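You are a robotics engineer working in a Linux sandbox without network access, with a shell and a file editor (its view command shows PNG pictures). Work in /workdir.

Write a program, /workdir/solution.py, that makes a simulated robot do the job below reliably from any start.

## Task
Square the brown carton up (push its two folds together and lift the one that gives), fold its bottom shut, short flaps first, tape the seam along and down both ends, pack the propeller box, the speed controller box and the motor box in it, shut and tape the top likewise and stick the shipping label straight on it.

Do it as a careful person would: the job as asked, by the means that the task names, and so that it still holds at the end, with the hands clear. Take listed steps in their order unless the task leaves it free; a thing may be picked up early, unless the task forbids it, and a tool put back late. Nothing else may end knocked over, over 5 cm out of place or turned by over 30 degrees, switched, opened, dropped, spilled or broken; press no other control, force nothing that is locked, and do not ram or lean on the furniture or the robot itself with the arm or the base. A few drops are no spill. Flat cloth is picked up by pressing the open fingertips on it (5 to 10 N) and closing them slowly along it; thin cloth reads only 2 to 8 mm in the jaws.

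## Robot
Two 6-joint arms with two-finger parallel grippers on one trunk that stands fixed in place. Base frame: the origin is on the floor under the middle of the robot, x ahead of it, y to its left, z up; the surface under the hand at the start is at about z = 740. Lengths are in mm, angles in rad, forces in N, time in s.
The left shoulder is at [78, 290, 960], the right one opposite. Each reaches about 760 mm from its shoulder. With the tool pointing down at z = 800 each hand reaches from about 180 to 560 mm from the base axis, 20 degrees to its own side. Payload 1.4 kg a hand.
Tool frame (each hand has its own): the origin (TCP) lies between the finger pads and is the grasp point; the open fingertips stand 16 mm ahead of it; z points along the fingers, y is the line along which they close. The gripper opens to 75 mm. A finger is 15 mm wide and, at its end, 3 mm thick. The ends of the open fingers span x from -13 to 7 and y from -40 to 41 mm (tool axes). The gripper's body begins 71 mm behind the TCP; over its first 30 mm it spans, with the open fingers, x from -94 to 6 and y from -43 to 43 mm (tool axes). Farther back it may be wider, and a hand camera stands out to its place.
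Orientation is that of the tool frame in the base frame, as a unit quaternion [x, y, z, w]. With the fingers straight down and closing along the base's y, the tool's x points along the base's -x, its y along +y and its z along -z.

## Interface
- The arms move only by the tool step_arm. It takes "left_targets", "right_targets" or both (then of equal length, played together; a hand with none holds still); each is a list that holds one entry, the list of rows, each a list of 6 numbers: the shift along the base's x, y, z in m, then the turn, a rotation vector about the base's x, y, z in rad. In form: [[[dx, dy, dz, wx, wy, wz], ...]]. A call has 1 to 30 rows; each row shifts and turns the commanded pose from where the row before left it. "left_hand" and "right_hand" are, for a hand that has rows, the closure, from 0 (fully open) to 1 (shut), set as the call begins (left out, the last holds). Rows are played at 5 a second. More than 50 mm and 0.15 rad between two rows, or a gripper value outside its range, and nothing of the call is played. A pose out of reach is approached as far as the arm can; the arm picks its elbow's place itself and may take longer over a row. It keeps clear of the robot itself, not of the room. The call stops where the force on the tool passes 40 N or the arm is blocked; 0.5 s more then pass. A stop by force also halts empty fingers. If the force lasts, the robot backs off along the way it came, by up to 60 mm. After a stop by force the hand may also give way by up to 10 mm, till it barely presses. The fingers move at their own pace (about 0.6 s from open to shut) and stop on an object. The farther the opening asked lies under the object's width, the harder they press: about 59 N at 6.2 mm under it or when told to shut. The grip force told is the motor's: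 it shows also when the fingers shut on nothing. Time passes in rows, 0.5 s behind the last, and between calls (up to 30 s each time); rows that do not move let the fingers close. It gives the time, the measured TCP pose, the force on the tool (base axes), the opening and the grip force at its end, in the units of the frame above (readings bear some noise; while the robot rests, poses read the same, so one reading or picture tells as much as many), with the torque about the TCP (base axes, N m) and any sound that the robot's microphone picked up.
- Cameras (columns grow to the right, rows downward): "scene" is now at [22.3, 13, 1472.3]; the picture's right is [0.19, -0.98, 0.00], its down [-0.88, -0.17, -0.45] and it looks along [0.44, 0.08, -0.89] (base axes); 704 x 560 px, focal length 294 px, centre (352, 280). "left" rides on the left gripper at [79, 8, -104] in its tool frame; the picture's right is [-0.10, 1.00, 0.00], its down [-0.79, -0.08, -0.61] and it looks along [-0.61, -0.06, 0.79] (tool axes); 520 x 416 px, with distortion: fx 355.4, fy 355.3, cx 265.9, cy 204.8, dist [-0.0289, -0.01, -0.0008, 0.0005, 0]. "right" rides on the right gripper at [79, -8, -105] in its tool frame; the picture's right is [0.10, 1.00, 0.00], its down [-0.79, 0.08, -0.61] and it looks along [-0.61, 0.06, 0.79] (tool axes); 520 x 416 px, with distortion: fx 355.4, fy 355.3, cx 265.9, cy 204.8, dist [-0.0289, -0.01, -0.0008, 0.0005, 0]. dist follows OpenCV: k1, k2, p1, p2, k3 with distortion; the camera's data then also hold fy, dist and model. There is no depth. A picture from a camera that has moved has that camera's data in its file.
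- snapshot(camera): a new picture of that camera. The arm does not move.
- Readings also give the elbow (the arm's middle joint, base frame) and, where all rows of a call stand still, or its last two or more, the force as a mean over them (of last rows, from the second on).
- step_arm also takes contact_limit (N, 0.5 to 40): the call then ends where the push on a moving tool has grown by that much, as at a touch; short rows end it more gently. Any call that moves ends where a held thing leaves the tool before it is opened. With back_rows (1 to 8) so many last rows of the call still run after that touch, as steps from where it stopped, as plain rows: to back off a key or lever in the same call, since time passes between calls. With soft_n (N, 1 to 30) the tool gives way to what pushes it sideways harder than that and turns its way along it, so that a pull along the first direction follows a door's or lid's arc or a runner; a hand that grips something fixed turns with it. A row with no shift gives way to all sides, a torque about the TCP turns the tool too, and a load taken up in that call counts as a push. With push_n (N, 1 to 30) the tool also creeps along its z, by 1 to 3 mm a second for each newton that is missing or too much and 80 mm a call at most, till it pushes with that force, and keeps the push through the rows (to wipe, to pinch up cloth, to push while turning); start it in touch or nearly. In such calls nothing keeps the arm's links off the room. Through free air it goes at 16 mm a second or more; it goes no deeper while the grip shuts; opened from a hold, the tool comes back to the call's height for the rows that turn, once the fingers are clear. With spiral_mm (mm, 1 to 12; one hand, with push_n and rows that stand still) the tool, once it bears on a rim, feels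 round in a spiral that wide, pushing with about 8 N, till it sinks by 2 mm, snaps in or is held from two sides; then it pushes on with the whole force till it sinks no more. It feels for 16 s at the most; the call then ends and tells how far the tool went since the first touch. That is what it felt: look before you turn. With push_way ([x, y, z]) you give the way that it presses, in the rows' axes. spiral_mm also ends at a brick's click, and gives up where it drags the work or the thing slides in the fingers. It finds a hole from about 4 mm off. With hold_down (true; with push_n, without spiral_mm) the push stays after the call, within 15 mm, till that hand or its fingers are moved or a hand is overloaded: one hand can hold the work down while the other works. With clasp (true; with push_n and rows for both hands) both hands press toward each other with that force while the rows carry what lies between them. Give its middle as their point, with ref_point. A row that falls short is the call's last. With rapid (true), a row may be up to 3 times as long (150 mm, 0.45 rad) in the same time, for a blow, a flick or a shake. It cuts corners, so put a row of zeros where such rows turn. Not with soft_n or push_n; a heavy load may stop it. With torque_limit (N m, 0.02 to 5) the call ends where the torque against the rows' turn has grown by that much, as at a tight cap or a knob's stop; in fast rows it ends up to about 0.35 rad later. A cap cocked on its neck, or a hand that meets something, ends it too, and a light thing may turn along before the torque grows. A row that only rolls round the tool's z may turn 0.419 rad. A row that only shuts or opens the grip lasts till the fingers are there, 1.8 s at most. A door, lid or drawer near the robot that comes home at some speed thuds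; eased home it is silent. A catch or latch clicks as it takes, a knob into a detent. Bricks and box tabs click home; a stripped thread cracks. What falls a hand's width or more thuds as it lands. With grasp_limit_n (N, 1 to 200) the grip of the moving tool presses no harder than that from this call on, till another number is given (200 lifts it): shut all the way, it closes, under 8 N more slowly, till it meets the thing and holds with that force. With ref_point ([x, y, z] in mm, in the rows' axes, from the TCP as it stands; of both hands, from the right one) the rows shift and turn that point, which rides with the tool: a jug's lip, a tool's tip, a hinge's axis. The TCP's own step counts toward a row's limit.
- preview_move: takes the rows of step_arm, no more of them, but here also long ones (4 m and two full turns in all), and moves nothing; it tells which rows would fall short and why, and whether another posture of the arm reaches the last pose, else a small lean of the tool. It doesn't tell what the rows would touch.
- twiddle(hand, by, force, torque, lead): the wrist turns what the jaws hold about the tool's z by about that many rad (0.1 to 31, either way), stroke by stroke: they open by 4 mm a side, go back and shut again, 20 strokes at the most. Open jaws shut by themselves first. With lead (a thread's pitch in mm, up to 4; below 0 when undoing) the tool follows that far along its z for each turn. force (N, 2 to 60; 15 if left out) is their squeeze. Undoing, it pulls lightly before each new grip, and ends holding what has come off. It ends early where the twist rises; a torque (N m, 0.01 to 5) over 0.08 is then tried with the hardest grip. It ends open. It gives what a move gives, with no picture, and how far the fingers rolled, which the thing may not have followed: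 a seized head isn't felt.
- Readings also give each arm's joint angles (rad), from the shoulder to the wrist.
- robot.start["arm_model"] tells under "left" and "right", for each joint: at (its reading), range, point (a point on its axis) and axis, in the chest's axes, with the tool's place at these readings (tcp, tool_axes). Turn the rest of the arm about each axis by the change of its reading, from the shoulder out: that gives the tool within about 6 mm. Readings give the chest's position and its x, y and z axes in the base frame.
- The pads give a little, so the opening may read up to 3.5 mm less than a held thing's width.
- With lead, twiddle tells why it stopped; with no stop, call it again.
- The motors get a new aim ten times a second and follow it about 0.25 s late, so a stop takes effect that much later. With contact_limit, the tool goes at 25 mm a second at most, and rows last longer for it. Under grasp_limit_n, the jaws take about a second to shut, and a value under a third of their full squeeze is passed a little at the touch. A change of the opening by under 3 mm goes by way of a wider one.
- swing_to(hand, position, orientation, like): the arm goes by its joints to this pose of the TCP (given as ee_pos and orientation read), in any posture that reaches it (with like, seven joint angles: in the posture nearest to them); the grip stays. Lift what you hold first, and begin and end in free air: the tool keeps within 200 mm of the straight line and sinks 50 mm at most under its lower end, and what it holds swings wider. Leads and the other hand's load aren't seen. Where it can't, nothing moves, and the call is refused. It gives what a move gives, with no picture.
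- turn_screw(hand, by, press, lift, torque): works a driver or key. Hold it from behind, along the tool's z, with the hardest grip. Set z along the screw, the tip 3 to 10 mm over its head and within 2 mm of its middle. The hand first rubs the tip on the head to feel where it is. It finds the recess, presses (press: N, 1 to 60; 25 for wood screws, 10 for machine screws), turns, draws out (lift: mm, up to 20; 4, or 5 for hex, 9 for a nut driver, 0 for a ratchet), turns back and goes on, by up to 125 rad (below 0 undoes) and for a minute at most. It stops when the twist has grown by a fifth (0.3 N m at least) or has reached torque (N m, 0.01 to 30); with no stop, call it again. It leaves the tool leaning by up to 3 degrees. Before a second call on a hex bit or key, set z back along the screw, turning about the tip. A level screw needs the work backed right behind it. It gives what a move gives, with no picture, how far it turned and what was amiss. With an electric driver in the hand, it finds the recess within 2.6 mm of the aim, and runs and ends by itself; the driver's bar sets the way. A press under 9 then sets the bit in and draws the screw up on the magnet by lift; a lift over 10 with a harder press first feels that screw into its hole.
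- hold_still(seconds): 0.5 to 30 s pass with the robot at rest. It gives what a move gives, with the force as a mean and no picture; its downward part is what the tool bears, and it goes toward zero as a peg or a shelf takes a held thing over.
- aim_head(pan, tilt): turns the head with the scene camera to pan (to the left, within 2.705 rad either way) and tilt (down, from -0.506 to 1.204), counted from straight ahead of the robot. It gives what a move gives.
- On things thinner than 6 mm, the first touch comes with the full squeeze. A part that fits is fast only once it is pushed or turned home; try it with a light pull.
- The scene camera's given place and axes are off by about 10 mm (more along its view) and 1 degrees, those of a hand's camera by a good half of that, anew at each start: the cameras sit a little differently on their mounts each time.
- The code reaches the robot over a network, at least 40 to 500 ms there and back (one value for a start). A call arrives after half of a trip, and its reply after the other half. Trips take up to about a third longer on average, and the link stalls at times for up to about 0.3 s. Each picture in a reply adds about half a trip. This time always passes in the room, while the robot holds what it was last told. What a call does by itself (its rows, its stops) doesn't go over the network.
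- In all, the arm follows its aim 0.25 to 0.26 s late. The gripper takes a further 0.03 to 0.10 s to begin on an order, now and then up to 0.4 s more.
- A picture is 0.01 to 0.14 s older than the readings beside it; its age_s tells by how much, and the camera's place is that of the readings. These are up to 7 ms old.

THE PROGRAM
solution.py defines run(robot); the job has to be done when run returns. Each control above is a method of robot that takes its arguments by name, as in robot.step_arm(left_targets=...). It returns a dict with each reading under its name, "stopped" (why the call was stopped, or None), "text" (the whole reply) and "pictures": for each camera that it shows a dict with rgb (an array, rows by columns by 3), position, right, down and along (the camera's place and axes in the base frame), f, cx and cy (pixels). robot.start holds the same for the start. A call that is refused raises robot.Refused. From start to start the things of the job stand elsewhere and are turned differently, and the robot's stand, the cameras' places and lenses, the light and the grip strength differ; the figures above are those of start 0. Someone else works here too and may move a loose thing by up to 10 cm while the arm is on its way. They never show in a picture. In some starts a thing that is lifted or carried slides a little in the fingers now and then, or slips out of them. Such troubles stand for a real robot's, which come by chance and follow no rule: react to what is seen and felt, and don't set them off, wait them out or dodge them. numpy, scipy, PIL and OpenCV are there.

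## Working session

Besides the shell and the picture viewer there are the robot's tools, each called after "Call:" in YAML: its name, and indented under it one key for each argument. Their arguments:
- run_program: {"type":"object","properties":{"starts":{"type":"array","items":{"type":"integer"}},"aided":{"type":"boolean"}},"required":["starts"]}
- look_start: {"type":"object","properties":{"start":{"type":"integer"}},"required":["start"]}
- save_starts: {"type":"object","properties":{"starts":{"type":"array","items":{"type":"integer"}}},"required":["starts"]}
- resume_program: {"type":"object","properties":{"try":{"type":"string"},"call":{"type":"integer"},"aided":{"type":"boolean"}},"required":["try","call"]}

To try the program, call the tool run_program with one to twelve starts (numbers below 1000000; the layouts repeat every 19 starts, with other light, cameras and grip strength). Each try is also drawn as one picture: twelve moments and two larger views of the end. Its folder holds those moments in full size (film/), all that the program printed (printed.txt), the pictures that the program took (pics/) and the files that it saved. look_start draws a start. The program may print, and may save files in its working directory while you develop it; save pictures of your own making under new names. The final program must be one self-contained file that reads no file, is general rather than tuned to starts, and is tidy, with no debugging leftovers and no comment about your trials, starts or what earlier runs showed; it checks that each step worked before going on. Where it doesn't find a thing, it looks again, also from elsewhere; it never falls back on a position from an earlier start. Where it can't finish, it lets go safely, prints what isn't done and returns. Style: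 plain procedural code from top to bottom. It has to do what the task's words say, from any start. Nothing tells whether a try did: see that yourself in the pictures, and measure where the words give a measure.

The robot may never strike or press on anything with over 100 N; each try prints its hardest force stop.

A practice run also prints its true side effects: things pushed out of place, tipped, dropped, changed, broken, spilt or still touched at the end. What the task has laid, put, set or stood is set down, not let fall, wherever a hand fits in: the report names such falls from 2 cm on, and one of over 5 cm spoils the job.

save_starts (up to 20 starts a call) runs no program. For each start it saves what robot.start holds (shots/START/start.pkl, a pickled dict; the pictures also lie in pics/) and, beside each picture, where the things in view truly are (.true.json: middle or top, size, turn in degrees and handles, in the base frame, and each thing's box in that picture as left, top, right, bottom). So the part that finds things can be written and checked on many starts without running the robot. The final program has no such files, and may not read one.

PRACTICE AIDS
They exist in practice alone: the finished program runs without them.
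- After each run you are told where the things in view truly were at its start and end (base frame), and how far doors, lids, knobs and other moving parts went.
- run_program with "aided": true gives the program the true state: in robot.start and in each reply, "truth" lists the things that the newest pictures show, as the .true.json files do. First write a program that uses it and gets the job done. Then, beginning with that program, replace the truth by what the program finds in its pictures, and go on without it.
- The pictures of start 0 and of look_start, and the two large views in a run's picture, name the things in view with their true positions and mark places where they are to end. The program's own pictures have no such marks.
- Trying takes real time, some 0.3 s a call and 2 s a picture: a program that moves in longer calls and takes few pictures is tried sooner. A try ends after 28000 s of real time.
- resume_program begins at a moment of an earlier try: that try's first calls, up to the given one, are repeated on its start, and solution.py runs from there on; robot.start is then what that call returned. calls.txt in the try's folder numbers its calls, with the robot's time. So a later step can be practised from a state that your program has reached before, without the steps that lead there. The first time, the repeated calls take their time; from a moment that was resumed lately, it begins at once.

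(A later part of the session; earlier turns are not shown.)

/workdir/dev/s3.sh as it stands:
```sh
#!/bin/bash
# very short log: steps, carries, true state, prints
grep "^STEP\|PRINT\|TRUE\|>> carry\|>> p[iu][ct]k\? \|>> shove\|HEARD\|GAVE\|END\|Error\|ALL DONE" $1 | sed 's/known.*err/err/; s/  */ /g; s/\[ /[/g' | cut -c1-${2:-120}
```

```bash
cd /workdir; cat src/k_taping.py src/z_run.py
```

```text
# ------------------------------------------------------------------ taping

TAPING_GRASP = gun_grasp(15, 180)
GUN_UPRIGHT = np.array([[0, 0, -1], [0, -1, 0], [-1, 0, 0.0]])


def top_of(carton):
    return carton_slabs(carton)[:4, :, 2].max() + CARD / 2


def roller_goal(carton, along, height, tilt, push=0, down=0):
    """The gun's roller so far along the seam and over the top, with its handle tilted ahead."""
    held = holding('tape gun', TAPING_GRASP)
    return held._replace(p=np.array([0, along, top_of(carton) + height]), R=Rx(-tilt) @ GUN_UPRIGHT @ held.R,
                         point=(GUN_ROLLER + GUN_HEIGHT * UP - held.p) @ held.R, force=push * LEFT - down * UP)


def straddle_goal(carton, angle, down=0, push=0):
    """The left fingers, one on each long flap, as those stand at an angle."""
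    height = top_of(carton) + 7.5 * sin(42) + 55 * cos(angle) + CARD / 2 * (sin(angle) - 1)
    jaws = min(2 * (71.8 - 55 * sin(angle) + CARD / 2 * cos(angle)), 75)
    return Goal(np.array([0, 65, height]), tool(0, 0, -42, -90), TIP, jaws, push * LEFT - down * UP)


def steady_goal(carton, down=0, push=0):
    """The left fingers on the far edge of the top, out of the gun's way."""
    return Goal(np.array([58, 60, top_of(carton)]), tool(-140, 50), HEEL, 0.0, push * LEFT - down * UP)


def taping(carton):
    def pose(left, *roller):
        return {'left': left, 'right': roller_goal(carton, *roller)}
    first, second = straddle_goal(carton, 90, 11.5), steady_goal(carton, 11)
    return [{None: [pose(second, 117, -50, 56, -5.5), pose(first, -117, -50, -25, 5.5),
                    pose(second, 150, -30, 45), pose(second, 117, -50, 32, -4),
                    pose(backed(straddle_goal(carton, 36), 0, 50), -145, 30, -15),
                    pose(first, -135, -50, -25), pose(first, -40, 10, 0, 1, 7),
                    pose(backed(second, 0, 40), -40, 10, 0, 1, 7), pose(second, 30, 10, 20, 1, 7),
                    pose(second, 88, 10, 50, 0, 7), {'body': carton_body(carton)}]}]


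def ready_gun():
    """Lay the gun where it is out of the way and can be taken up for taping."""
    seek('tape gun')
    place = world.places['tape gun']
    if grasp_ease('tape gun', 'right', TAPING_GRASP, place[None])[0] < 0.5:
        if not put_aside('tape gun', carton_body(world.carton) + [*world.carton.place[:2], 0, 100]):
            raise Trouble('the tape gun cannot be taken up')
        seek('tape gun')


def run_tape():
    """Hold the long flaps down, and roll the tape up one end, along the seam and down the other."""
    carton = world.carton
    flaps = list(upper_flaps(carton)[1])

    def roll(*stops, **options):
        work(*[{'right': roller_goal(carton, *stop)} for stop in stops], **options)

    def hold(*goals, **options):
        work(*[{'left': goal} for goal in goals], **options)

    def check_roller(where):
        if norm(lag('right')) > 16:
            raise Trouble('the roller has left its track ' + where)

    first = max(carton.flaps[flaps].min(), 36)
    approach({'left': backed(straddle_goal(carton, first), 0, 50), 'right': roller_goal(carton, -145, 30, -15)})
    hold(backed(straddle_goal(carton, first), 0, 3), rest=2)
    for angle in (45, 55, 65, 75, 90):
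        if angle > first or angle == 90:
            hold(straddle_goal(carton, angle, 11.5 * sin(angle)), step=6, rest=2)
    world.maybe = [with_flaps(carton, flaps, 90)]
    if abs(lag('left')[2]) > 10:
        raise Trouble('the long flaps do not lie shut')

    world.heard = []
    roll((-135, -50, -25), step=12, rest=3)
    settle('right')
    roll((-118, -50, -25), step=5)
    work(*[{'left': straddle_goal(carton, 90, 11.5, push), 'right': roller_goal(carton, -117, -50, -25, press)}
           for push, press in ((0, 2), (-2.5, 5.5))], rest=3)
    roll((-117, -6, -25, 5.5), step=5, rest=2)
    work({'left': straddle_goal(carton, 90, 11.5), 'right': roller_goal(carton, -117, -6, -25, 1)})
    roll((-119, 8, -22), (-116, 24, -18), (-93, 22, -12), step=4, rest=2)
    settle('right')
    if lag('right')[1] > 6:
        raise Trouble('the roller does not get onto the top')
    roll((-93, 11, -12), (-93, 10, -12, 0.5, 2), (-93, 10, -12, 1, 7), step=4, rest=3)
    check_roller('at the start')
    roll((-70, 10, -5, 1, 7), (-40, 10, 0, 1, 7), step=5, rest=2)
    world.rips += world.heard.count('rip')
    if not world.rips:
        raise Trouble('the tape does not stick')

    hold(straddle_goal(carton, 90), rest=2)
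    hold(backed(straddle_goal(carton, 90), 30, 25), step=6)
    world.carton, world.maybe = world.maybe[0], [carton]
    travel(left=placed(backed(steady_goal(carton), 0, 40), carton.place))
    hold(backed(steady_goal(carton), 0, 1), step=8, rest=2)
    hold(steady_goal(carton, 11), rest=2)
    roll((-10, 10, 8, 1, 7), (30, 10, 20, 1, 7), (60, 10, 35, 1, 7), (88, 10, 50, 0, 7), step=5, turn=3, rest=2)
    check_roller('along the seam')

    world.arms['right'].trim = np.zeros(6)
    roll((92, 10, 52, 0, 1), (112, 14, 55), (123, 6, 56), (121, -10, 56), step=4, rest=2)
    settle('right')
    work(*[{'left': steady_goal(carton, 11, push), 'right': roller_goal(carton, 117, -10, 56, press, 0.5)}
           for push, press in ((0, -2), (2.5, -5.5))], rest=3)
    roll((117, -50, 56, -5.5, 0.5), step=4, rest=2)
    check_roller('down the end')
    for tilt in (48, 40, 32, 26):
        if 'snap' not in world.heard:
            roll((117, -50, tilt, -4), turn=2.3, rest=2)
    work({'left': steady_goal(carton, 11), 'right': roller_goal(carton, 121, -50, 38)})
    roll((150, -30, 45), (150, 50, 40), step=8)
    hold(steady_goal(carton), backed(steady_goal(carton), 20, 40), step=8)
    if 'snap' not in world.heard:
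        raise Trouble('the tape has not been cut')


def check_tape():
    pass


def tape_seam():
    ready_gun()
    arrange(taping, TAPING_PLACES)
    seek('tape gun')
    pick('tape gun', 'right', TAPING_GRASP)
    run_tape()
    put('tape gun', 'right', *world.arms['right'].taken)
    survey()
    check_tape()
    world.rips = 0


# ------------------------------------------------------------------ packing

# For each box, in the order of packing: its middle across and along the carton, how far ahead of
# it and how deep the fingertips hold it, and the hand's pitch and lean. The hand with its camera
# is nearly as long as the carton, which leaves little choice.
STOWAGE = {'propeller box': (36, 0, 22, 16, 12, 12),
           'speed controller box': (-24, 60, -16, 14, 18, -4),
           'motor box': (-24, -16, 13, 12, 1, -4)}


def stowing_grasp(name, yaw):
    ahead, depth, pitch = STOWAGE[name][2:5]
    return box_grasp(name, yaw, pitch, ahead, depth)


def stow_goal(name, style, height=0):
    """A box in the hand, so high over its place in the carton."""
    across, along, _, _, _, lean = STOWAGE[name]
    end, side = style[1:]
    held = holding(name, stowing_grasp(name, 0))
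    R = Ry(-side * lean) @ Rz(90 * end)
    floor = TABLE + 2 * CARD + BOXES[name][1] / 2 * abs(sin(lean))
    p = [side * across, end * along, floor] + R @ (held.p - TABLE * UP)
    p[0] -= side * across * min(height / 160, 1)
    return held._replace(p=p + height * UP, R=R @ held.R)


def packing(carton):
    styles = [(hand, end, side) for hand in ['right'] for end in (1, -1) for side in (1, -1)
              if world.stowage in (None, (end, side))]
    names = [name for name in STOWAGE if name not in world.packed]
    return [{style: [{style[0]: stow_goal(name, style, height)} for name in names for height in (0, 180)]
             for style in styles}, {None: [{'body': carton_body(carton)}]}]


def pack_box(name):
    style = arrange(packing, PACKING_PLACES)[0]
    hand = style[0]
    grasps = [stowing_grasp(name, yaw) for yaw in box_yaws(name)]

    def eases(places):
        return np.array([grasp_ease(name, hand, grasp, places) for grasp in grasps])

    seek(name)
    if eases(world.places[name][None]).max() < 0.25:
        spots = spots_for(name)
        if not relocate(name, spots, np.clip(eases(spots).max(0) - 0.35, 0, 0.8)):
            raise Trouble('the %s is out of reach' % name)
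        seek(name)
    grasp = grasps[eases(world.places[name][None]).argmax()]
    pick(name, hand, grasp)

    approach({hand: stow_goal(name, style, 180)})
    settle(hand, within=3)
    work(*[{hand: stow_goal(name, style, height)} for height in (160, 40)], step=12)
    goal = placed(stow_goal(name, style), world.carton.place)
    let_go(hand, goal, BOXES[name][1] + 8)
    world.packed, world.stowage = world.packed + [name], style[1:]
    work(*[{hand: stow_goal(name, style, height)._replace(jaws=BOXES[name][1] + 8, cargo=NOTHING)}
           for height in (40, 160, 180)], step=15)
    survey()


def pack():
    if world.carton.place[1] > PACKING_PLACES[:, 1].max() + 15:
        carry(packing, PACKING_PLACES)
    for name in STOWAGE:
        if name not in world.packed:
            pack_box(name)


# ------------------------------------------------------------------ labelling

def label_goal(style, height=2, jaws=0.0):
    """The fingers at the label's near end, in a frame that lies at that end and runs along it."""
    yaw, pitch, roll = style
    return Goal(np.array([16.0, 0, height]), tool(yaw, pitch, 0, roll), TIP, jaws)


def with_label(goal):
    spheres = np.array([[ahead, 0, 0] for ahead in (25, 60)]) @ goal.R + TIP
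    return goal._replace(cargo=Cargo('label', 0.0, 0.0, ZERO, np.c_[spheres, [30, 30]]))


def peeling(style):
    """Up to the label, round its end, and up and back with it; about the feeder's place."""
    goal = shifted(label_goal(style, jaws=30.0), LABEL_END)
    return [shifted(goal, [-45, 0, 50]), shifted(goal, [-34, 0, 0]), goal] + [
        shifted(goal, by, jaws=0.0) for by in ([-4, 0, 13], [-14, 0, 38], [-29, 0, 68], [-45, 0, 105])]


def label_place(hand, side):
    """Where the label's near end is to lie: lengthwise on the top, beside the seam."""
    return np.array([side * 33, -SIDE[hand] * 50, SIDE[hand] * 90])


def laying_pose(carton, style, height=6):
    hand, grasp, side, _ = style
    goal = label_goal(grasp, top_of(carton) + height)
    return {hand: placed(with_label(goal) if height > 20 else goal, label_place(hand, side))}


def pressing_pose(carton, style, along, across=0, height=0, down=0):
    hand, _, side, (yaw, pitch) = style
    R = tool(yaw, pitch)
    goal = Goal(np.array([along, across, top_of(carton) + tip_depth(R, UP) + height]), R, TIP, 0.0, -down * UP)
    return {OTHER[hand]: placed(goal, label_place(hand, side))}


def labelling(carton):
    grasps = [(hand, (yaw, pitch, roll)) for hand in HANDS for yaw in (0, -25, 25) for pitch in (60, 48)
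              for roll in (90, -90)]
    eases = [ease([{hand: goal} for goal in peeling(grasp)], world.places['label feeder'][None],
                  obstacles('label feeder', 'carton'))[0] for hand, grasp in grasps]
    scores = [min(easy, 1) - abs(grasp[0]) / 100 - (60 - grasp[1]) / 50
              for easy, (hand, grasp) in zip(eases, grasps)]
    grasps = [grasps[i] for i in np.argsort(scores)[::-1][:3] if scores[i] > max(scores) - 0.35]
    styles = [(hand, grasp, side, press) for hand, grasp in grasps for side in (1, -1)
              for press in ((150, 25), (-150, 25), (-100, 25), (100, 25))]
    return [{style: [{**laying_pose(carton, style), **pressing_pose(carton, style, 76, down=5)},
                     laying_pose(carton, style, 80), pressing_pose(carton, style, 10, height=40),
                     hovering(laying_pose(carton, style), 70)] for style in styles},
            {None: [{'body': carton_body(carton)}]}]


def stick_label():
    style = arrange(labelling, TAPING_PLACES)[0]
    carton, (hand, grasp) = world.carton, style[:2]
    seek('label feeder')
    way = [placed(goal, world.places['label feeder']) for goal in peeling(grasp)]
    travel(**{hand: way[0]})
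    move(rest=2, **{hand: way[1]})
    settle(hand)
    move(step=8, rest=3, **{hand: way[2]})
    grip(hand, 0.0)
    move(step=5, **{hand: way[3:-1] + [with_label(way[-1])]})

    approach(laying_pose(carton, style, 80))
    work(laying_pose(carton, style, 40), rest=2)
    settle(hand)
    work(laying_pose(carton, style), step=5, rest=2)
    travel(**{OTHER[hand]: placed(pressing_pose(carton, style, 76, height=40)[OTHER[hand]], carton.place)})
    work(pressing_pose(carton, style, 76), step=8, rest=2)
    work(pressing_pose(carton, style, 76, down=5), rest=3)
    goal = world.arms[hand].goal._replace(jaws=15.0, cargo=NOTHING)
    back = Rz(carton.place[2]) @ (-SIDE[hand] * LEFT)
    move(rest=3, **{hand: shifted(goal, 6 * UP)})
    move(step=5, **{hand: [shifted(goal, 6 * UP + 25 * back), shifted(goal, 40 * UP + 60 * back)]})
    park(**{hand: 5 if hand == 'left' else 30})
    work(pressing_pose(carton, style, 76), pressing_pose(carton, style, 76, height=12))
    for along, across in ((45, 0), (88, -18), (88, 18), (12, -18), (12, 18)):
        work(*[pressing_pose(carton, style, along, across, height, down)
               for height, down in ((12, 0), (0, 0), (0, 5), (0, 5), (0, 5), (0, 0), (12, 0))], step=8)
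    work(pressing_pose(carton, style, 12, 18, 50))
    survey()


# ------------------------------------------------------------------ the job

def plan_room():
    """The room that all the jobs on the carton take, each at its best place."""
    tubes = [Carton(ZERO, turns, 90.0, np.repeat([90.0 * (turns > INVERTED), 0], 4)) for turns in range(4)]
    jobs = [(squaring(world.carton), SQUARING_PLACES)] + [(turning(tube), TURNING_PLACES) for tube in tubes[:3]]
    for tube in tubes[INVERTED], tubes[UPRIGHT]:
        sliding = carrying(with_flaps(tube, range(4), 90))
        jobs += [(taping(tube) + sliding, TAPING_PLACES),
                 (short_folding(tube) + long_folding(tube) + sliding, FOLDING_PLACES)]
    places = [choose(places, job_ease(job, places))[0] for job, places in jobs]
    rooms = [best_styles(job, place)[1] for (job, _), place in zip(jobs, places)]
    rooms.append(best_styles(carrying(world.carton), places[0], world.carton.place)[1])
    rooms.append(body_of(carton_slabs(tubes[UPRIGHT]._replace(place=places[-1]))) + [0, 0, 0, 65])
    return np.vstack(rooms)


def clear_table():
    """Put aside what lies in the room that the job takes."""
    world.room = plan_room()
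    for name in loose_things():
        if apart(world.room, name) < 12:
            put_aside(name, world.room)
    survey()


def invert():
    turn_to(INVERTED, lambda carton: short_folding(carton) + long_folding(carton), FOLDING_PLACES)


def set_upright():
    turn_to(UPRIGHT, lambda carton: packing(carton) + short_folding(carton), FOLDING_PLACES)


def put_gun_back():
    """Lay the gun where it was found, with the carton out of its way."""
    home = world.homes['tape gun']
    if gaps(body_of(carton_slabs(world.carton)), solids_of('tape gun', home)).min() < 25:
        carry(carrying, TURNING_PLACES + 40 * LEFT)
    seek('tape gun')
    if has_moved(world.places['tape gun'], home):
        relocate('tape gun', home[None], np.ones(1))
        seek('tape gun')
    off = world.places['tape gun'] - home
    if norm(off[:2]) > 30 or abs(wrap(off[2])) > 18:
        raise Trouble('the tape gun is not back in its place')


STEPS = (('find the things', take_stock),
         ('make room', clear_table),
         ('square the carton up', square_up),
         ('stand it on its head', invert),
         ('fold the short bottom flaps', fold_short_flaps),
         ('fold the long bottom flaps', bend_long_flaps),
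         ('tape the bottom', tape_seam),
         ('turn it upright', set_upright),
         ('pack the boxes', pack),
         ('fold the short top flaps', fold_short_flaps),
         ('fold the long top flaps', bend_long_flaps),
         ('tape the top', tape_seam),
         ('stick the label on', stick_label),
         ('put the tape gun back', put_gun_back))


def attempt(name, step):
    """Do a step; after a trouble, draw back, look again and go on from what is seen."""
    for tries in range(5):
        try:
            if tries:
                withdraw()
                if step != take_stock:
                    survey()
            step()
            return True
        except (Trouble, world.robot.Refused) as trouble:
            print('%s: %s' % (name, trouble))
    return False


def start(robot):
    world.places, world.carton, world.maybe = {}, None, []
    world.head_errors, world.packed, world.stowage, world.rips = np.zeros(6), [], None, 0
    start_arms(robot)


def run(robot):
    start(robot)
    for k, (name, step) in enumerate(STEPS):
        if not attempt(name, step):
            print('Not done: ' + ', '.join(name for name, _ in STEPS[k:]))
            break
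    withdraw()
```

```bash
cd /workdir; for n in 1 8; do echo == $n; dev/s3.sh runs/050_start$n/out.txt 110; done
```

```text
== 1
STEP 0 find the things cpu 0
STEP 1 make room cpu 15
 70 >> pick propeller box left
 78 >> put propeller box left [395. 150. -120.]
 86 >> pick motor box left
 95 >> put motor box left [320. 200. 0.]
 103 >> pick tape gun right
 112 >> put tape gun right [450. -695. 10.]
 TRUE T0 [491.8 -210.3 -3.2] wall 2 flaps [0 0 0 0 1 0 0 0] err [-5. 7.3 0.6]
STEP 2 square the carton up cpu 50
 TRUE T0 [499.2 -133.1 -3.4] wall 89 flaps [0 0 0 0 1 0 0 0] err [-5.2 7.4 0.6]
STEP 3 stand it on its head cpu 53
 152 >> carry <lambda> 1
 TRUE T1 [393. -119.9 1.6] wall 86 flaps [0 1 0 1 1 0 1 1] err [-3.6 4.9 0.6]
STEP 4 fold the short bottom flaps cpu 58
 TRUE T1 [393. -120. 1.1] wall 87 flaps [-2 84 -2 87 1 0 1 1] err [-3.6 5.1 0.4]
STEP 5 fold the long bottom flaps cpu 60
 TRUE T1 [398. -117.2 0.6] wall 87 flaps [38 84 -1 88 1 0 1 1] err [-3.6 4.9 0.7]
 TRUE T1 [405. -112.8 4.4] wall 90 flaps [38 86 36 87 1 0 1 1] err [-2. 4.7 0.6]
STEP 6 tape the bottom cpu 63
 208 >> carry taping
 TRUE T1 [413.3 -160.6 39.7] wall 90 flaps [38 86 35 87 1 0 0 2] err [-5.4 4.9 0.9]
 222 >> pick tape gun right
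 HEARD rip
 HEARD rip, rip
 HEARD rip, rip
 HEARD rip, rip, rip, rip
 HEARD rip
 HEARD rip
 HEARD snap
 263 >> put tape gun right [450.5 -690.5 9.5]
 TRUE T1 [413.1 -161. 39.7] wall 90 flaps [90 86 90 90 1 0 1 1] err [-4.5 4.6 0.7]
STEP 7 turn it upright cpu 73
 275 >> carry turning
 TRUE T1 [460.8 -136.5 -14.8] wall 90 flaps [90 90 90 90 1 0 1 1] err [-5.2 5.6 0.9]
 288 >> carry turning 1
 TRUE T2 [442.6 -163.2 -20.4] wall 90 flaps [90 85 90 90 1 0 1 1] err [-4.2 6.5 0.9]
 302 >> carry <lambda> 1
 TRUE T3 [399.2 -155.3 -7.1] wall 90 flaps [90 90 90 86 1 0 1 1] err [-4.5 5.1 0.7]
STEP 8 pack the boxes cpu 96
 317 >> carry packing
 TRUE T3 [400.3 -217.5 -3.6] wall 90 flaps [90 90 90 86 1 0 1 1] err [-3.9 5.8 0.9]
 330 >> pick propeller box left
 336 >> put propeller box left [395. 75. -60.]
 348 >> pick propeller box right
 TRUE T3 [403.8 -220.1 -1.6] wall 90 flaps [90 90 89 90 1 0 1 1] err [-3.7 6.1 0.9]
 366 >> pick speed controller box left
 373 >> put speed controller box left [395. 100. 120.]
 382 >> pick speed controller box right
 TRUE T3 [400.8 -219.9 -3.2] wall 90 flaps [90 90 89 90 -2 0 1 1] err [-3.7 6.1 0.7]
 404 >> pick motor box left
 410 >> put motor box left [345. 100. -20.]
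 420 >> pick motor box right
 TRUE T3 [398. -221. -4.3] wall 90 flaps [90 90 89 90 -1 0 0 1] err [-3.7 6.2 0.6]
STEP 9 fold the short top flaps cpu 114
 TRUE T3 [398.4 -220.9 -4.2] wall 90 flaps [90 86 89 86 -1 85 0 88] err [-3.8 6.2 0.5]
STEP 10 fold the long top flaps cpu 115
 TRUE T3 [400.5 -220. -3.5] wall 90 flaps [90 86 89 86 -1 86 37 87] err [-3.2 5.8 0.7]
 TRUE T3 [403.7 -218.8 -1.8] wall 90 flaps [90 86 90 86 36 86 37 87] err [-3.6 6.2 0.7]
STEP 11 tape the top cpu 117
 483 >> carry taping
 TRUE T3 [445.3 -137.9 39.1] wall 90 flaps [90 87 90 87 35 86 37 87] err [-5.3 5.7 0.9]
 500 >> pick tape gun right
 HEARD rip
 HEARD rip, rip
 HEARD rip, rip, rip
 HEARD rip, rip, rip, rip
 HEARD rip
 HEARD rip
 HEARD snap, rip, snap, rip
 HEARD snap
 542 >> put tape gun right [449. -685.2 9.6]
 TRUE T3 [445.1 -138.2 39.5] wall 90 flaps [90 87 90 87 90 86 90 90] err [-4.7 5.5 0.8]
STEP 12 stick the label on cpu 127
 TRUE T3 [444.8 -138.3 39.2] wall 90 flaps [90 87 90 87 90 86 90 90] err [-4.7 5.6 1. ]
STEP 13 put the tape gun back cpu 130
 591 >> pick tape gun right
 598 >> put tape gun right [534.8 -462.4 -11.6]
ALL DONE
END time 1436 calls 614 cpu 131
== 8
STEP 0 find the things cpu 0
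STEP 1 make room cpu 15
 70 >> pick tape gun right
 77 >> put tape gun right [525. -570. 30.]
 TRUE T0 [388.9 -132. 28.2] wall 2 flaps [0 0 0 0 0 0 0 0] err [1.3 0.4 0.2]
STEP 2 square the carton up cpu 48
 88 >> carry squaring
 TRUE T0 [386.2 -237.2 -5.3] wall 2 flaps [0 0 0 0 0 0 0 0] err [0.9 1. 0. ]
 TRUE T0 [395.9 -175.5 -3. ] wall 90 flaps [0 0 0 0 0 0 0 1] err [1.5 0.9 0.1]
STEP 3 stand it on its head cpu 72
 136 >> carry turning
 TRUE T0 [406. -117. -11.5] wall 90 flaps [-1 2 1 1 0 0 0 1] err [2.8 0.3 0.5]
 148 >> carry <lambda> 1
 TRUE T1 [360.5 -110.3 0.3] wall 87 flaps [0 2 1 1 1 0 -2 1] err [2.2 0.9 0.2]
STEP 4 fold the short bottom flaps cpu 89
 TRUE T1 [361.4 -108.3 0.3] wall 88 flaps [0 85 1 87 1 0 -2 1] err [2.6 0.4 0.5]
STEP 5 fold the long bottom flaps cpu 91
 TRUE T1 [364.5 -107.9 1.5] wall 87 flaps [38 85 1 88 1 0 -2 1] err [2.4 0.5 0.2]
 TRUE T1 [368.1 -107.3 3.7] wall 89 flaps [37 86 36 87 1 0 -2 1] err [1.5 0.4 0.4]
STEP 6 tape the bottom cpu 94
 200 >> carry taping
 TRUE T1 [409.6 -152. 40. ] wall 89 flaps [37 86 35 87 0 0 -1 1] err [0.3 0.3 0.5]
 211 >> pick tape gun right
 HEARD rip, rip
 HEARD rip
 HEARD rip, rip
 HEARD rip, rip, rip, rip
 HEARD rip
 HEARD rip
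 HEARD rip, rip
 HEARD snap
 256 >> put tape gun right [521.5 -566. 29.9]
 TRUE T1 [409.5 -151.7 39.9] wall 89 flaps [90 86 90 90 1 0 1 0] err [1.3 0.1 0.3]
STEP 7 turn it upright cpu 104
 268 >> carry turning
 TRUE T1 [436.6 -130.7 -13.6] wall 89 flaps [90 90 90 90 0 0 2 1] err [2.1 0.2 1.8]
 281 >> carry turning 1
 TRUE T2 [410.2 -179.1 -18.7] wall 89 flaps [90 85 90 90 0 0 1 0] err [1.8 1.1 -0. ]
 296 >> carry <lambda> 1
 TRUE T3 [358.3 -149. -2.4] wall 89 flaps [90 90 90 85 0 0 1 1] err [1.7 0.5 0.1]
STEP 8 pack the boxes cpu 132
 311 >> carry packing
 TRUE T3 [363.8 -209.1 -3. ] wall 89 flaps [90 90 90 86 0 0 1 1] err [2. 0.7 0.3]
 324 >> pick propeller box left
 330 >> put propeller box left [295. -25. -140.]
 338 >> pick propeller box right
 TRUE T3 [367. -211.5 -1.1] wall 89 flaps [90 90 89 90 0 0 1 1] err [2.1 0.9 0.2]
 358 >> pick speed controller box left
 363 >> put speed controller box left [420. 75. -60.]
 371 >> pick speed controller box right
 TRUE T3 [357.5 -212.8 -2.3] wall 89 flaps [90 90 90 86 -1 0 0 1] err [2.2 1. 0.4]
 393 >> pick motor box left
 399 >> put motor box left [295. 125. -100.]
 407 >> pick motor box right
 TRUE T3 [356.9 -212.8 -2.2] wall 89 flaps [90 90 90 86 -1 0 -1 1] err [2.1 0.9 0.2]
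STEP 9 fold the short top flaps cpu 151
 TRUE T3 [356.9 -212.8 -2.2] wall 89 flaps [90 86 90 86 -1 85 0 87] err [2.2 1.5 0.2]
STEP 10 fold the long top flaps cpu 153
 TRUE T3 [359.1 -212.6 -1.6] wall 89 flaps [90 86 90 86 -1 86 37 87] err [2.5 1.4 0.5]
PRINT fold the long top flaps: stopped in row 6 (left hand): the force on the tool passed its limit at 44 N (t
 TRUE T3 [360.1 -206.2 4.3] wall 89 flaps [90 86 90 86 24 86 37 87] err [2.5 1.2 0.1]
 469 >> carry <lambda>
 TRUE T3 [385. -208.9 -1.5] wall 89 flaps [90 87 90 87 24 86 37 87] err [2.5 1.3 0.1]
 TRUE T3 [386.1 -208.1 -0.9] wall 89 flaps [90 87 90 87 36 86 37 87] err [1.6 1.4 0.4]
STEP 11 tape the top cpu 160
 493 >> carry taping
 TRUE T3 [437.5 -133.1 38.9] wall 89 flaps [90 90 90 87 36 86 37 87] err [0.1 0.5 0.3]
 506 >> pick tape gun right
 HEARD rip
 HEARD snap, rip, rip
 HEARD rip
 HEARD rip, rip
 HEARD rip, rip, rip, rip
 HEARD rip
 HEARD rip, rip, snap, rip
 HEARD snap, rip, snap
 547 >> put tape gun right [520.5 -556. 31.1]
 TRUE T3 [437.5 -133.6 39. ] wall 89 flaps [90 87 90 87 90 86 90 90] err [1.1 0. 0.3]
STEP 12 stick the label on cpu 171
 TRUE T3 [437.5 -133.6 39. ] wall 89 flaps [90 87 90 87 90 86 90 90] err [1.4 0.2 0.2]
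STEP 13 put the tape gun back cpu 173
 588 >> pick tape gun right
 595 >> put tape gun right [436.2 -450.6 -6.9]
ALL DONE
END time 1494 calls 611 cpu 174
```

```bash
cd /workdir; ls runs/050_start1 runs/050_start1/film runs/050_start8/views | head -150; cat dev/overlay.py dev/x2.py dev/off.py
```

```text
runs/050_start1:
calls.txt
ckpt
film
film.png
log.pkl
out.txt
pics
printed.txt
solution.py
views

runs/050_start1/film:
00_0s.png
01_163s.png
02_432s.png
03_679s.png
04_813s.png
05_931s.png
06_1092s.png
07_1130s.png
08_1167s.png
09_1304s.png
10_1389s.png
11_1436s.png

runs/050_start8/views:
0003_scene.pkl
0004_scene.pkl
0005_scene.pkl
0006_scene.pkl
0007_scene.pkl
0008_scene.pkl
0009_scene.pkl
0011_left.pkl
0013_left.pkl
0015_left.pkl
0017_left.pkl
0019_left.pkl
0021_left.pkl
0023_left.pkl
0025_left.pkl
0027_left.pkl
0029_left.pkl
0031_left.pkl
0034_left.pkl
0037_right.pkl
0039_right.pkl
0041_right.pkl
0043_right.pkl
0045_right.pkl
0047_right.pkl
0049_right.pkl
0051_right.pkl
0053_right.pkl
0055_right.pkl
0057_right.pkl
0059_right.pkl
0061_scene.pkl
0063_scene.pkl
0064_scene.pkl
0065_scene.pkl
0066_scene.pkl
0067_scene.pkl
0068_scene.pkl
0070_scene.pkl
0072_right.pkl
0087_scene.pkl
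0090_scene.pkl
0101_scene.pkl
0103_scene.pkl
0135_scene.pkl
0138_scene.pkl
0148_scene.pkl
0150_scene.pkl
0161_scene.pkl
0164_scene.pkl
0173_scene.pkl
0176_scene.pkl
0186_scene.pkl
0188_scene.pkl
0198_scene.pkl
0200_scene.pkl
0202_scene.pkl
0210_scene.pkl
0211_scene.pkl
0213_right.pkl
0221_scene.pkl
0267_scene.pkl
0270_scene.pkl
0281_scene.pkl
0283_scene.pkl
0296_scene.pkl
0298_scene.pkl
0310_scene.pkl
0313_scene.pkl
0322_scene.pkl
0323_scene.pkl
0324_scene.pkl
0326_left.pkl
0338_scene.pkl
0340_right.pkl
0347_scene.pkl
0356_scene.pkl
0357_scene.pkl
0358_scene.pkl
0360_left.pkl
0371_scene.pkl
0373_right.pkl
0379_scene.pkl
0391_scene.pkl
0392_scene.pkl
0393_scene.pkl
0395_left.pkl
0407_scene.pkl
0410_right.pkl
0419_scene.pkl
0428_scene.pkl
0431_scene.pkl
0441_scene.pkl
0444_scene.pkl
0454_scene.pkl
0456_scene.pkl
0469_scene.pkl
0471_scene.pkl
0480_scene.pkl
0482_scene.pkl
0491_scene.pkl
0493_scene.pkl
0495_scene.pkl
0505_scene.pkl
0506_scene.pkl
0508_right.pkl
0518_scene.pkl
0557_scene.pkl
0559_scene.pkl
0566_scene.pkl
0585_scene.pkl
0587_scene.pkl
0588_scene.pkl
0590_right.pkl
0604_scene.pkl

# ================================================================== DEV OVERLAY
import pickle, os, traceback, time as _time, copy, sys
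np.set_printoptions(precision=1, suppress=True, linewidth=200)
_out = open('out.txt', 'w')
def log(*a): _out.write(' '.join(map(str, a)) + '\n'); _out.flush()
dev = SimpleNamespace(n=0, truth={}, seen={}, log=[], views=0, dry=False)
class Recorder:
    def __init__(s, robot): s.robot = robot; s.start = robot.start; s.Refused = robot.Refused
    def __getattr__(s, name):
        def call(**kw):
            r = getattr(s.robot, name)(**kw); dev.n += 1
            if name == 'snapshot': dev.seen = {t['name']: t for t in r.get('truth', [])}; dev.truth.update(dev.seen)
            if r.get('heard'): log('      HEARD', r['heard'])
            for l in r.get('text', '').split('\n'):
                if 'out of reach' in l or 'leant' in l or l.startswith('stopped'): log('      !!', l.replace('out of reach, approached as far as the arm can', '')[:160])
            dev.log.append((dev.n, name, kw, {k: v for k, v in r.items() if k != 'pictures'}, {h: (a.sent.copy(), a.wanted.copy(), a.drift.copy(), a.trim.copy(), a.goal.cargo.name) for h, a in world.arms.items()}))
            return r
        return call
def plain(x):
    if isinstance(x, tuple) and hasattr(x, '_fields'): return {'_t': type(x).__name__, **{k: plain(v) for k, v in x._asdict().items()}}
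    if isinstance(x, SimpleNamespace): return {'_t': 'SimpleNamespace', **{k: plain(v) for k, v in vars(x).items() if k not in ('robot',)}}
    if isinstance(x, dict): return {k: plain(v) for k, v in x.items() if k not in ('pictures',)}
    if isinstance(x, list): return [plain(v) for v in x]
    if isinstance(x, tuple): return tuple(plain(v) for v in x)
    return x
def unplain(x):
    if isinstance(x, list): return [unplain(v) for v in x]
    if isinstance(x, tuple): return tuple(unplain(v) for v in x)
    if isinstance(x, dict):
        d = {k: unplain(v) for k, v in x.items() if k != '_t'}
        return globals()[x['_t']](**d) if '_t' in x else d
    return x
_take = take
def take(camera):
    v = _take(camera); os.makedirs('views', exist_ok=True); dev.views += 1; v.n = dev.n
    if not dev.dry:
        d = {k: x for k, x in vars(v).items() if k in ('camera', 'read_p', 'read_R', 'f', 'centre', 'dist', 'arms', 'q', 'load', 'p', 'R', 'n')}
        pickle.dump({'view': d, 'png': cv2.imencode('.png', v.rgb)[1], 'truth': dev.seen, 'world': plain(world)}, open('views/%04d_%s.pkl' % (dev.n, camera), 'wb'))
    return v
def felt(h):
    a = world.arms[h]; q = readings(h); links = chain(h, q)
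    t = STIFFNESS * (a.sent - q - a.trim - (FRICTION + LOAD_FRICTION * np.abs(joint_load(h, q, a.goal))) * a.drift) - outer_torques(links, a.goal._replace(force=ZERO))
    A = np.array([torques(links, links[0] + links[1] @ a.goal.point, e) for e in np.eye(3)]).T; w = 1 / np.array([.3, 1.2, 1.2, .2, .2, .2])
    return np.linalg.lstsq(A * w[:, None], t * w, rcond=None)[0]
_play = play
def play(paths, goals, rest):
    try: _play(paths, goals, rest)
    finally:
        f = sys._getframe(1)
        while f.f_code.co_name in ('move', 'run', 'travel', 'grip', '<lambda>') and f.f_back: f = f.f_back
        for h in paths:
            g, m = goals[h], measured(h)
            log('%4d %4.0f %s' % (dev.n, world.reply['time'], f.f_code.co_name[:12]), h[0], g.p.round(0), 'e', m.p - g.p, rotvec(m.R @ g.R.T) / DEG, 'F', felt(h), 'w%.0f' % opening(h))
def dump(): pickle.dump(dev.log, open('log.pkl', 'wb'))
def true_place(name):
    t = dev.truth.get({'tape gun': 'red tape gun', 'leaflet': 'carton leaflet'}.get(name, name))
    if not t: return None
    p = np.array([*t['centre'][:2], t['yaw']], float)
    if name in ('label feeder', 'leaflet'): p[2] = wrap(p[2] + 90)
    if name == 'leaflet': p[:2] -= (Rz(p[2]) @ [96.5, 0, 0])[:2]
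    return p
WALLS = ('front', 'right', 'back', 'left')
PARTS = [w + ' wall' for w in WALLS] + [w + ' ' + e + ' flap' for e in ('bottom', 'top') for w in WALLS]
def true_carton(truth, guess):
    idx, cs, wall, flaps, known = [], [], guess.wall, np.array(guess.flaps, float), np.zeros(8, bool)
    for i, n in enumerate(PARTS):
        t = truth.get('brown carton' + (' ' + n if i else ''))
        if t:
            idx.append(i); cs.append(t['centre'])
            if i > 3: flaps[i - 4] = t['now']; known[i - 4] = True
            elif i: wall = 180 - t['now'] if i == 2 else t['now']
    if len(idx) < 2: return None, known, 0
    c = guess._replace(wall=wall, flaps=flaps); s = carton_slabs(c._replace(place=np.zeros(3))).mean(1)[idx]
    r = least_squares(lambda x: (at_place(s, x) - cs).ravel(), np.array(guess.place, float))
    return c._replace(place=r.x), known, np.abs(r.fun).max()


def fmt(c): return 'T%d %s wall %.0f flaps %s' % (c.turns, np.round(c.place, 1), c.wall, np.round(c.flaps).astype(int))
def print(*a): log('PRINT', *a)
_survey = survey
def survey():
    _survey(); log('%4d    SEEN' % dev.n, fmt(world.carton), 'q', np.array(world.quality))
    if dev.dry: return
    c, known, res = true_carton(dev.truth_carton, world.carton)
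    if c: log('        TRUE', fmt(c), 'known', ''.join('01'[int(k)] for k in known), 'res %.1f' % res, 'err', world.carton.place - c.place)
_take2 = take
def take(camera):
    v = _take2(camera)
    if camera == 'scene': dev.truth_carton = dev.seen
    return v
_find = find
def find(view, name, near=None, least=0.35):
    p = _find(view, name, near, least); t = true_place(name) if {'tape gun': 'red tape gun', 'leaflet': 'carton leaflet'}.get(name, name) in dev.seen else None
    if not dev.dry and (sys._getframe(1).f_code.co_name != 'survey' or p is None or (t is not None and has_moved(p, t, 90))):
        log('%4d    FIND' % dev.n, view.camera, name, p, 'q %.2f' % np.ravel(world.quality)[0], 'err', None if p is None or t is None else np.r_[(p - t)[:2], wrap(p[2] - t[2])])
    return p
def traced(name):
    f = globals()[name]
    def g(*a, **k):
        log('%4d  >> %s' % (dev.n, name), *[x.__name__ if callable(x) else x for x in a if isinstance(x, (str, int, float)) or callable(x) or (isinstance(x, np.ndarray) and x.shape == (3,))])
        r = f(*a, **k)
        if r is not None: log('      << %s' % name, r)
        return r
    globals()[name] = g
for _n in ('arrange', 'carry', 'pick', 'put', 'relocate', 'put_aside', 'withdraw', 'run_tape'): traced(_n)
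_job_ease = job_ease
def job_ease(job, places, start=None):
    e = _job_ease(job, places, start); log('      ease max %.2f at %s, n>0.7: %d of %d' % (e.max(), places[e.argmax()], (e > .7).sum(), len(e))); return e
_print = print
class Abort(BaseException): pass
def print(*a):
    _print(*a); dev.troubles = getattr(dev, 'troubles', 0) + 1
    if dev.troubles > globals().get('MAX_TROUBLES', 5) or world.reply['time'] > 2300: raise Abort()
def checkpoint(k):
    if dev.dry: return
    world.reply = world.robot.hold_still(seconds=0.5); os.makedirs('ckpt', exist_ok=True)
    pickle.dump({'world': plain(world), 'k': k, 'truth': dev.truth}, open('ckpt/%02d_%04d_%.1f.pkl' % (k, dev.n, world.reply['time']), 'wb'))
    log('CHECKPOINT step %d call %d' % (k, dev.n))
def restore(path, robot):
    d = pickle.load(open(path, 'rb')); vars(world).update(vars(unplain(d['world']))); world.robot = robot; dev.truth = d['truth']; dev.n = int(os.path.basename(path).split('_')[1])
    log('RESUMED', path); return d['k']
def run(robot):
    import glob
    robot = Recorder(robot); world.arms = {}; first = 0
    try:
        if dev.dry: first = restore(dev.dry, robot)
        elif robot.start['time'] > 1:
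            def miss(p): r = pickle.load(open(p, 'rb'))['world']['reply']; return sum(np.abs(np.array(r[h + '_joint angles']) - robot.start[h + '_joint angles']).sum() for h in HANDS) + abs(r['time'] - robot.start['time']) / 100
            paths = [p for p in glob.glob('/workdir/runs/*/ckpt/*.pkl') if abs(float(p[:-4].split('_')[-1]) - robot.start['time']) < 3]
            first = restore(min(sorted(paths)[::-1], key=miss), robot)
        else: dev.truth = {t['name']: t for t in robot.start.get('truth', [])}; start(robot)
        for k, (name, step) in list(enumerate(STEPS))[first:]:
            if k > first: checkpoint(k)
            if k >= STOP: break
            log('STEP', k, name, 'cpu %.0f' % _time.process_time())
            if not attempt(name, step): log('GAVE UP', name); withdraw(); break
        else: withdraw(); log('ALL DONE')
    except Abort: log('ABORTED')
    except Exception: log(traceback.format_exc())
    log('END time %.0f calls %d cpu %.0f' % (world.reply['time'], dev.n, _time.process_time()))
    if not dev.dry: dump()
"""offline: exec src + overlay in this namespace, load dumped views"""
import glob, os, sys, pickle
os.makedirs('/tmp/off', exist_ok=True); os.chdir('/tmp/off')
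exec(compile(''.join(open(f).read() for f in sorted(glob.glob('/workdir/src/*.py')) + ['/workdir/dev/overlay.py']), 'src', 'exec'))
def load(path, setworld=True):
    d = pickle.load(open(path, 'rb')); v = SimpleNamespace(**d['view']); v.rgb = cv2.imdecode(d['png'], 1); v.truth = d['truth']; v.path = path
    v.world = d['world']
    if setworld: vars(world).update(vars(unplain(d['world'])))
    if 'prepare' in globals(): prepare(v)
    return v
def views(run, cam=''): return sorted(glob.glob('/workdir/runs/%s/views/*%s.pkl' % (run, cam)))
def mont(ims, cols, path='/tmp/m.png', w=None):
    if w: ims = [cv2.resize(i, (w, int(w * i.shape[0] / i.shape[1])), interpolation=cv2.INTER_AREA if w < i.shape[1] else cv2.INTER_CUBIC) for i in ims]
    H, W = max(i.shape[0] for i in ims), max(i.shape[1] for i in ims); out = np.zeros((H * -(-len(ims) // cols), W * cols, 3), np.uint8)
    for k, i in enumerate(ims): out[k // cols * H:k // cols * H + i.shape[0], k % cols * W:k % cols * W + i.shape[1]] = i
    cv2.imwrite(path, out[..., ::-1])
S8 = (1, 2, 4, 6, 9, 12, 14, 18)
def calibrated(s):
    """views of run 042 with their calibrated cameras, moved into the true frame"""
    E = pickle.load(open('/workdir/dev/cal042.pkl', 'rb'))[s]; vs = [load(p) for p in views('042_start%d' % s)]
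    L = {e[0]: e for e in pickle.load(open('/workdir/runs/042_start%d/log.pkl' % s, 'rb'))}; dev.truth = {}
    c = np.r_[E['true'][:2], 0]; R = Rz(-E['carton'][2])
    for v in vs:
        if v.camera != 'scene': v.q = v.q - BACKLASH * L[v.n][4][v.camera][2]
        place_view(v, E[v.camera]); v.p = c + R @ (v.p - c - E['carton'] * [1, 1, 0]); v.R = R @ v.R; dev.truth.update(v.truth)
    return vs
def ortho(v, place, z, half, k=3, R=None):
    g = np.stack(np.meshgrid(np.arange(-half[0] * k, half[0] * k), -np.arange(-half[1] * k, half[1] * k)), -1) / k
    P = np.dstack([g, 0 * g[..., 0]]); P = at_place((P if R is None else P @ R.T) + np.array(z if np.ndim(z) else [0, 0, z]), place)
    return cv2.remap(v.rgb, project(v, P).astype(np.float32), None, cv2.INTER_CUBIC)
def ticks(im, k, step=10):
    im = im.copy(); h, w = im.shape[:2]
    for t in range(-300, 301, step):
        c = (255, 255, 0) if t % 50 == 0 else (0, 255, 255); l = 14 if t % 50 == 0 else 7
        for y in (0, h // 2 - l // 2, h - l): cv2.line(im, (int(w // 2 + t * k), y), (int(w // 2 + t * k), y + l), c)
        for x in (0, w // 2 - l // 2, w - l): cv2.line(im, (x, int(h // 2 + t * k)), (x + l, int(h // 2 + t * k)), c)
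    return im
```

```bash
cd /workdir; for n in 0 6; do echo == $n; dev/s3.sh runs/050_start$n/out.txt 150; done
```

```text
== 0
STEP 0 find the things cpu 0
STEP 1 make room cpu 16
 70 >> pick tape gun right
 76 >> put tape gun right [475. -645. 20.]
 TRUE T0 [364.9 -150. 0.1] wall 2 flaps [0 0 0 0 0 0 0 0] err [-3.6 -1.6 -0.9]
STEP 2 square the carton up cpu 49
 86 >> carry squaring
 TRUE T0 [371. -252.6 -7.4] wall 2 flaps [0 0 0 0 0 0 0 0] err [-5.7 -0.8 -0.6]
 TRUE T0 [383.1 -184.2 -3.2] wall 91 flaps [0 0 0 0 0 0 0 1] err [-3.3 -1. -0.6]
STEP 3 stand it on its head cpu 70
 125 >> carry turning
 TRUE T0 [414. -201. -20.8] wall 91 flaps [0 2 0 2 1 0 0 1] err [-3.5 -1.1 -0.8]
 136 >> carry <lambda> 1
 TRUE T1 [341.5 -107.5 5.7] wall 84 flaps [0 1 0 1 2 0 1 1] err [-1.7 0.7 -0.8]
STEP 4 fold the short bottom flaps cpu 86
 TRUE T1 [345.4 -103.1 7.4] wall 87 flaps [-2 86 -2 86 2 0 1 2] err [-1.9 -0.5 -0.7]
STEP 5 fold the long bottom flaps cpu 88
 TRUE T1 [346.7 -102.5 7.9] wall 88 flaps [37 86 -1 88 1 0 1 2] err [-2.2 -0.7 -0.5]
 TRUE T1 [360.7 -92. 24.7] wall 90 flaps [36 85 28 85 -20 0 1 -6] err [-5. -0. -0.4]
STEP 6 tape the bottom cpu 91
 190 >> carry taping
 TRUE T1 [414. -168.3 41.1] wall 90 flaps [36 85 27 85 -21 0 0 -3] err [-6.8 -0.3 -0.4]
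 202 >> pick tape gun right
PRINT tape the bottom: the roller has left its track at the start
 234 >> put tape gun right [469.4 -647.2 19.2]
 TRUE T1 [373. -244.5 9.2] wall 89 flaps [28 85 21 85 -20 0 1 -2] err [-5.3 0.7 -0.4]
 244 >> carry taping
 TRUE T1 [414.9 -169.4 42.2] wall 89 flaps [28 85 21 85 -22 1 0 -2] err [-5.4 -0.5 -0.8]
 256 >> pick tape gun right
PRINT tape the bottom: the roller has left its track at the start
 289 >> put tape gun right [471.4 -647.7 18.4]
 TRUE T1 [360.5 -200.8 8.9] wall 89 flaps [28 85 21 86 3 0 1 -3] err [-2.5 -0.3 -0.8]
 299 >> carry taping
 TRUE T1 [410.6 -170.8 40.8] wall 89 flaps [28 85 21 86 2 1 0 -3] err [-4.3 -1.1 -0.6]
 311 >> pick tape gun right
PRINT tape the bottom: the roller has left its track at the start
 343 >> put tape gun right [471.1 -648.6 17.6]
 TRUE T1 [365.7 -248. 57.2] wall 89 flaps [30 86 21 85 2 -1 -1 -5] err [-31.3 23.6 -74.2]
 353 >> carry taping
PRINT tape the bottom: the hands do not hold the carton
 TRUE T1 [368.5 -240.1 58.3] wall 90 flaps [30 86 27 84 2 0 -1 -5] err [-31. 23.7 -76.3]
 368 >> carry taping
PRINT tape the bottom: the hands do not hold the carton
GAVE UP tape the bottom
END time 1022 calls 381 cpu 124
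== 6
STEP 0 find the things cpu 1
STEP 1 make room cpu 15
 70 >> pick tape gun right
 78 >> put tape gun right [525. -570. 30.]
 TRUE T0 [366.7 -179.7 39.9] wall 2 flaps [0 0 0 0 -1 0 0 0] err [6.2 -4.5 -0.6]
STEP 2 square the carton up cpu 45
 89 >> carry squaring
 90 >> pick tape gun right
 97 >> put tape gun right [375. -695. 20.]
 TRUE T0 [366.7 -179.7 39.9] wall 2 flaps [0 1 0 0 -1 1 0 -1] err [6.1 -4.4 -0.5]
 TRUE T0 [369.8 -246.2 18.7] wall 2 flaps [0 1 0 0 0 1 0 0] err [4.8 -4.3 -0.5]
 122 >> carry squaring
PRINT square the carton up: the left hand cannot reach there
 TRUE T0 [366.7 -297.1 -6.7] wall 2 flaps [0 -1 0 0 0 2 0 0] err [4.1 -3.7 -0.5]
 138 >> carry squaring
 TRUE T0 [363.4 -311. -15.8] wall 2 flaps [0 -1 0 0 0 2 0 0] err [4. -3.5 -0.2]
 TRUE T0 [383. -244.6 -15.8] wall 89 flaps [0 0 0 1 0 0 0 1] err [5.3 -4.3 -0.7]
STEP 3 stand it on its head cpu 104
 179 >> carry turning
PRINT stand it on its head: the hands do not hold the carton
 TRUE T0 [387.7 -238.5 -14.5] wall 89 flaps [1 1 2 1 0 0 0 1] err [6.1 -4.5 -0.6]
 196 >> carry turning
PRINT stand it on its head: the hands do not hold the carton
 TRUE T0 [392.9 -233.5 -14.4] wall 89 flaps [1 2 2 1 0 0 0 1] err [6.2 -4.8 -0.3]
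 213 >> carry turning
PRINT stand it on its head: the hands do not hold the carton
 TRUE T0 [395.5 -225.4 -13.2] wall 89 flaps [1 2 2 1 0 0 0 2] err [6.3 -4.7 -0.4]
 230 >> carry turning
PRINT stand it on its head: the hands do not hold the carton
 TRUE T0 [400. -219. -12.] wall 89 flaps [1 2 2 1 0 0 0 2] err [6. -5. -0.5]
 247 >> carry turning
PRINT stand it on its head: the hands do not hold the carton
END time 583 calls 256 cpu 148
```

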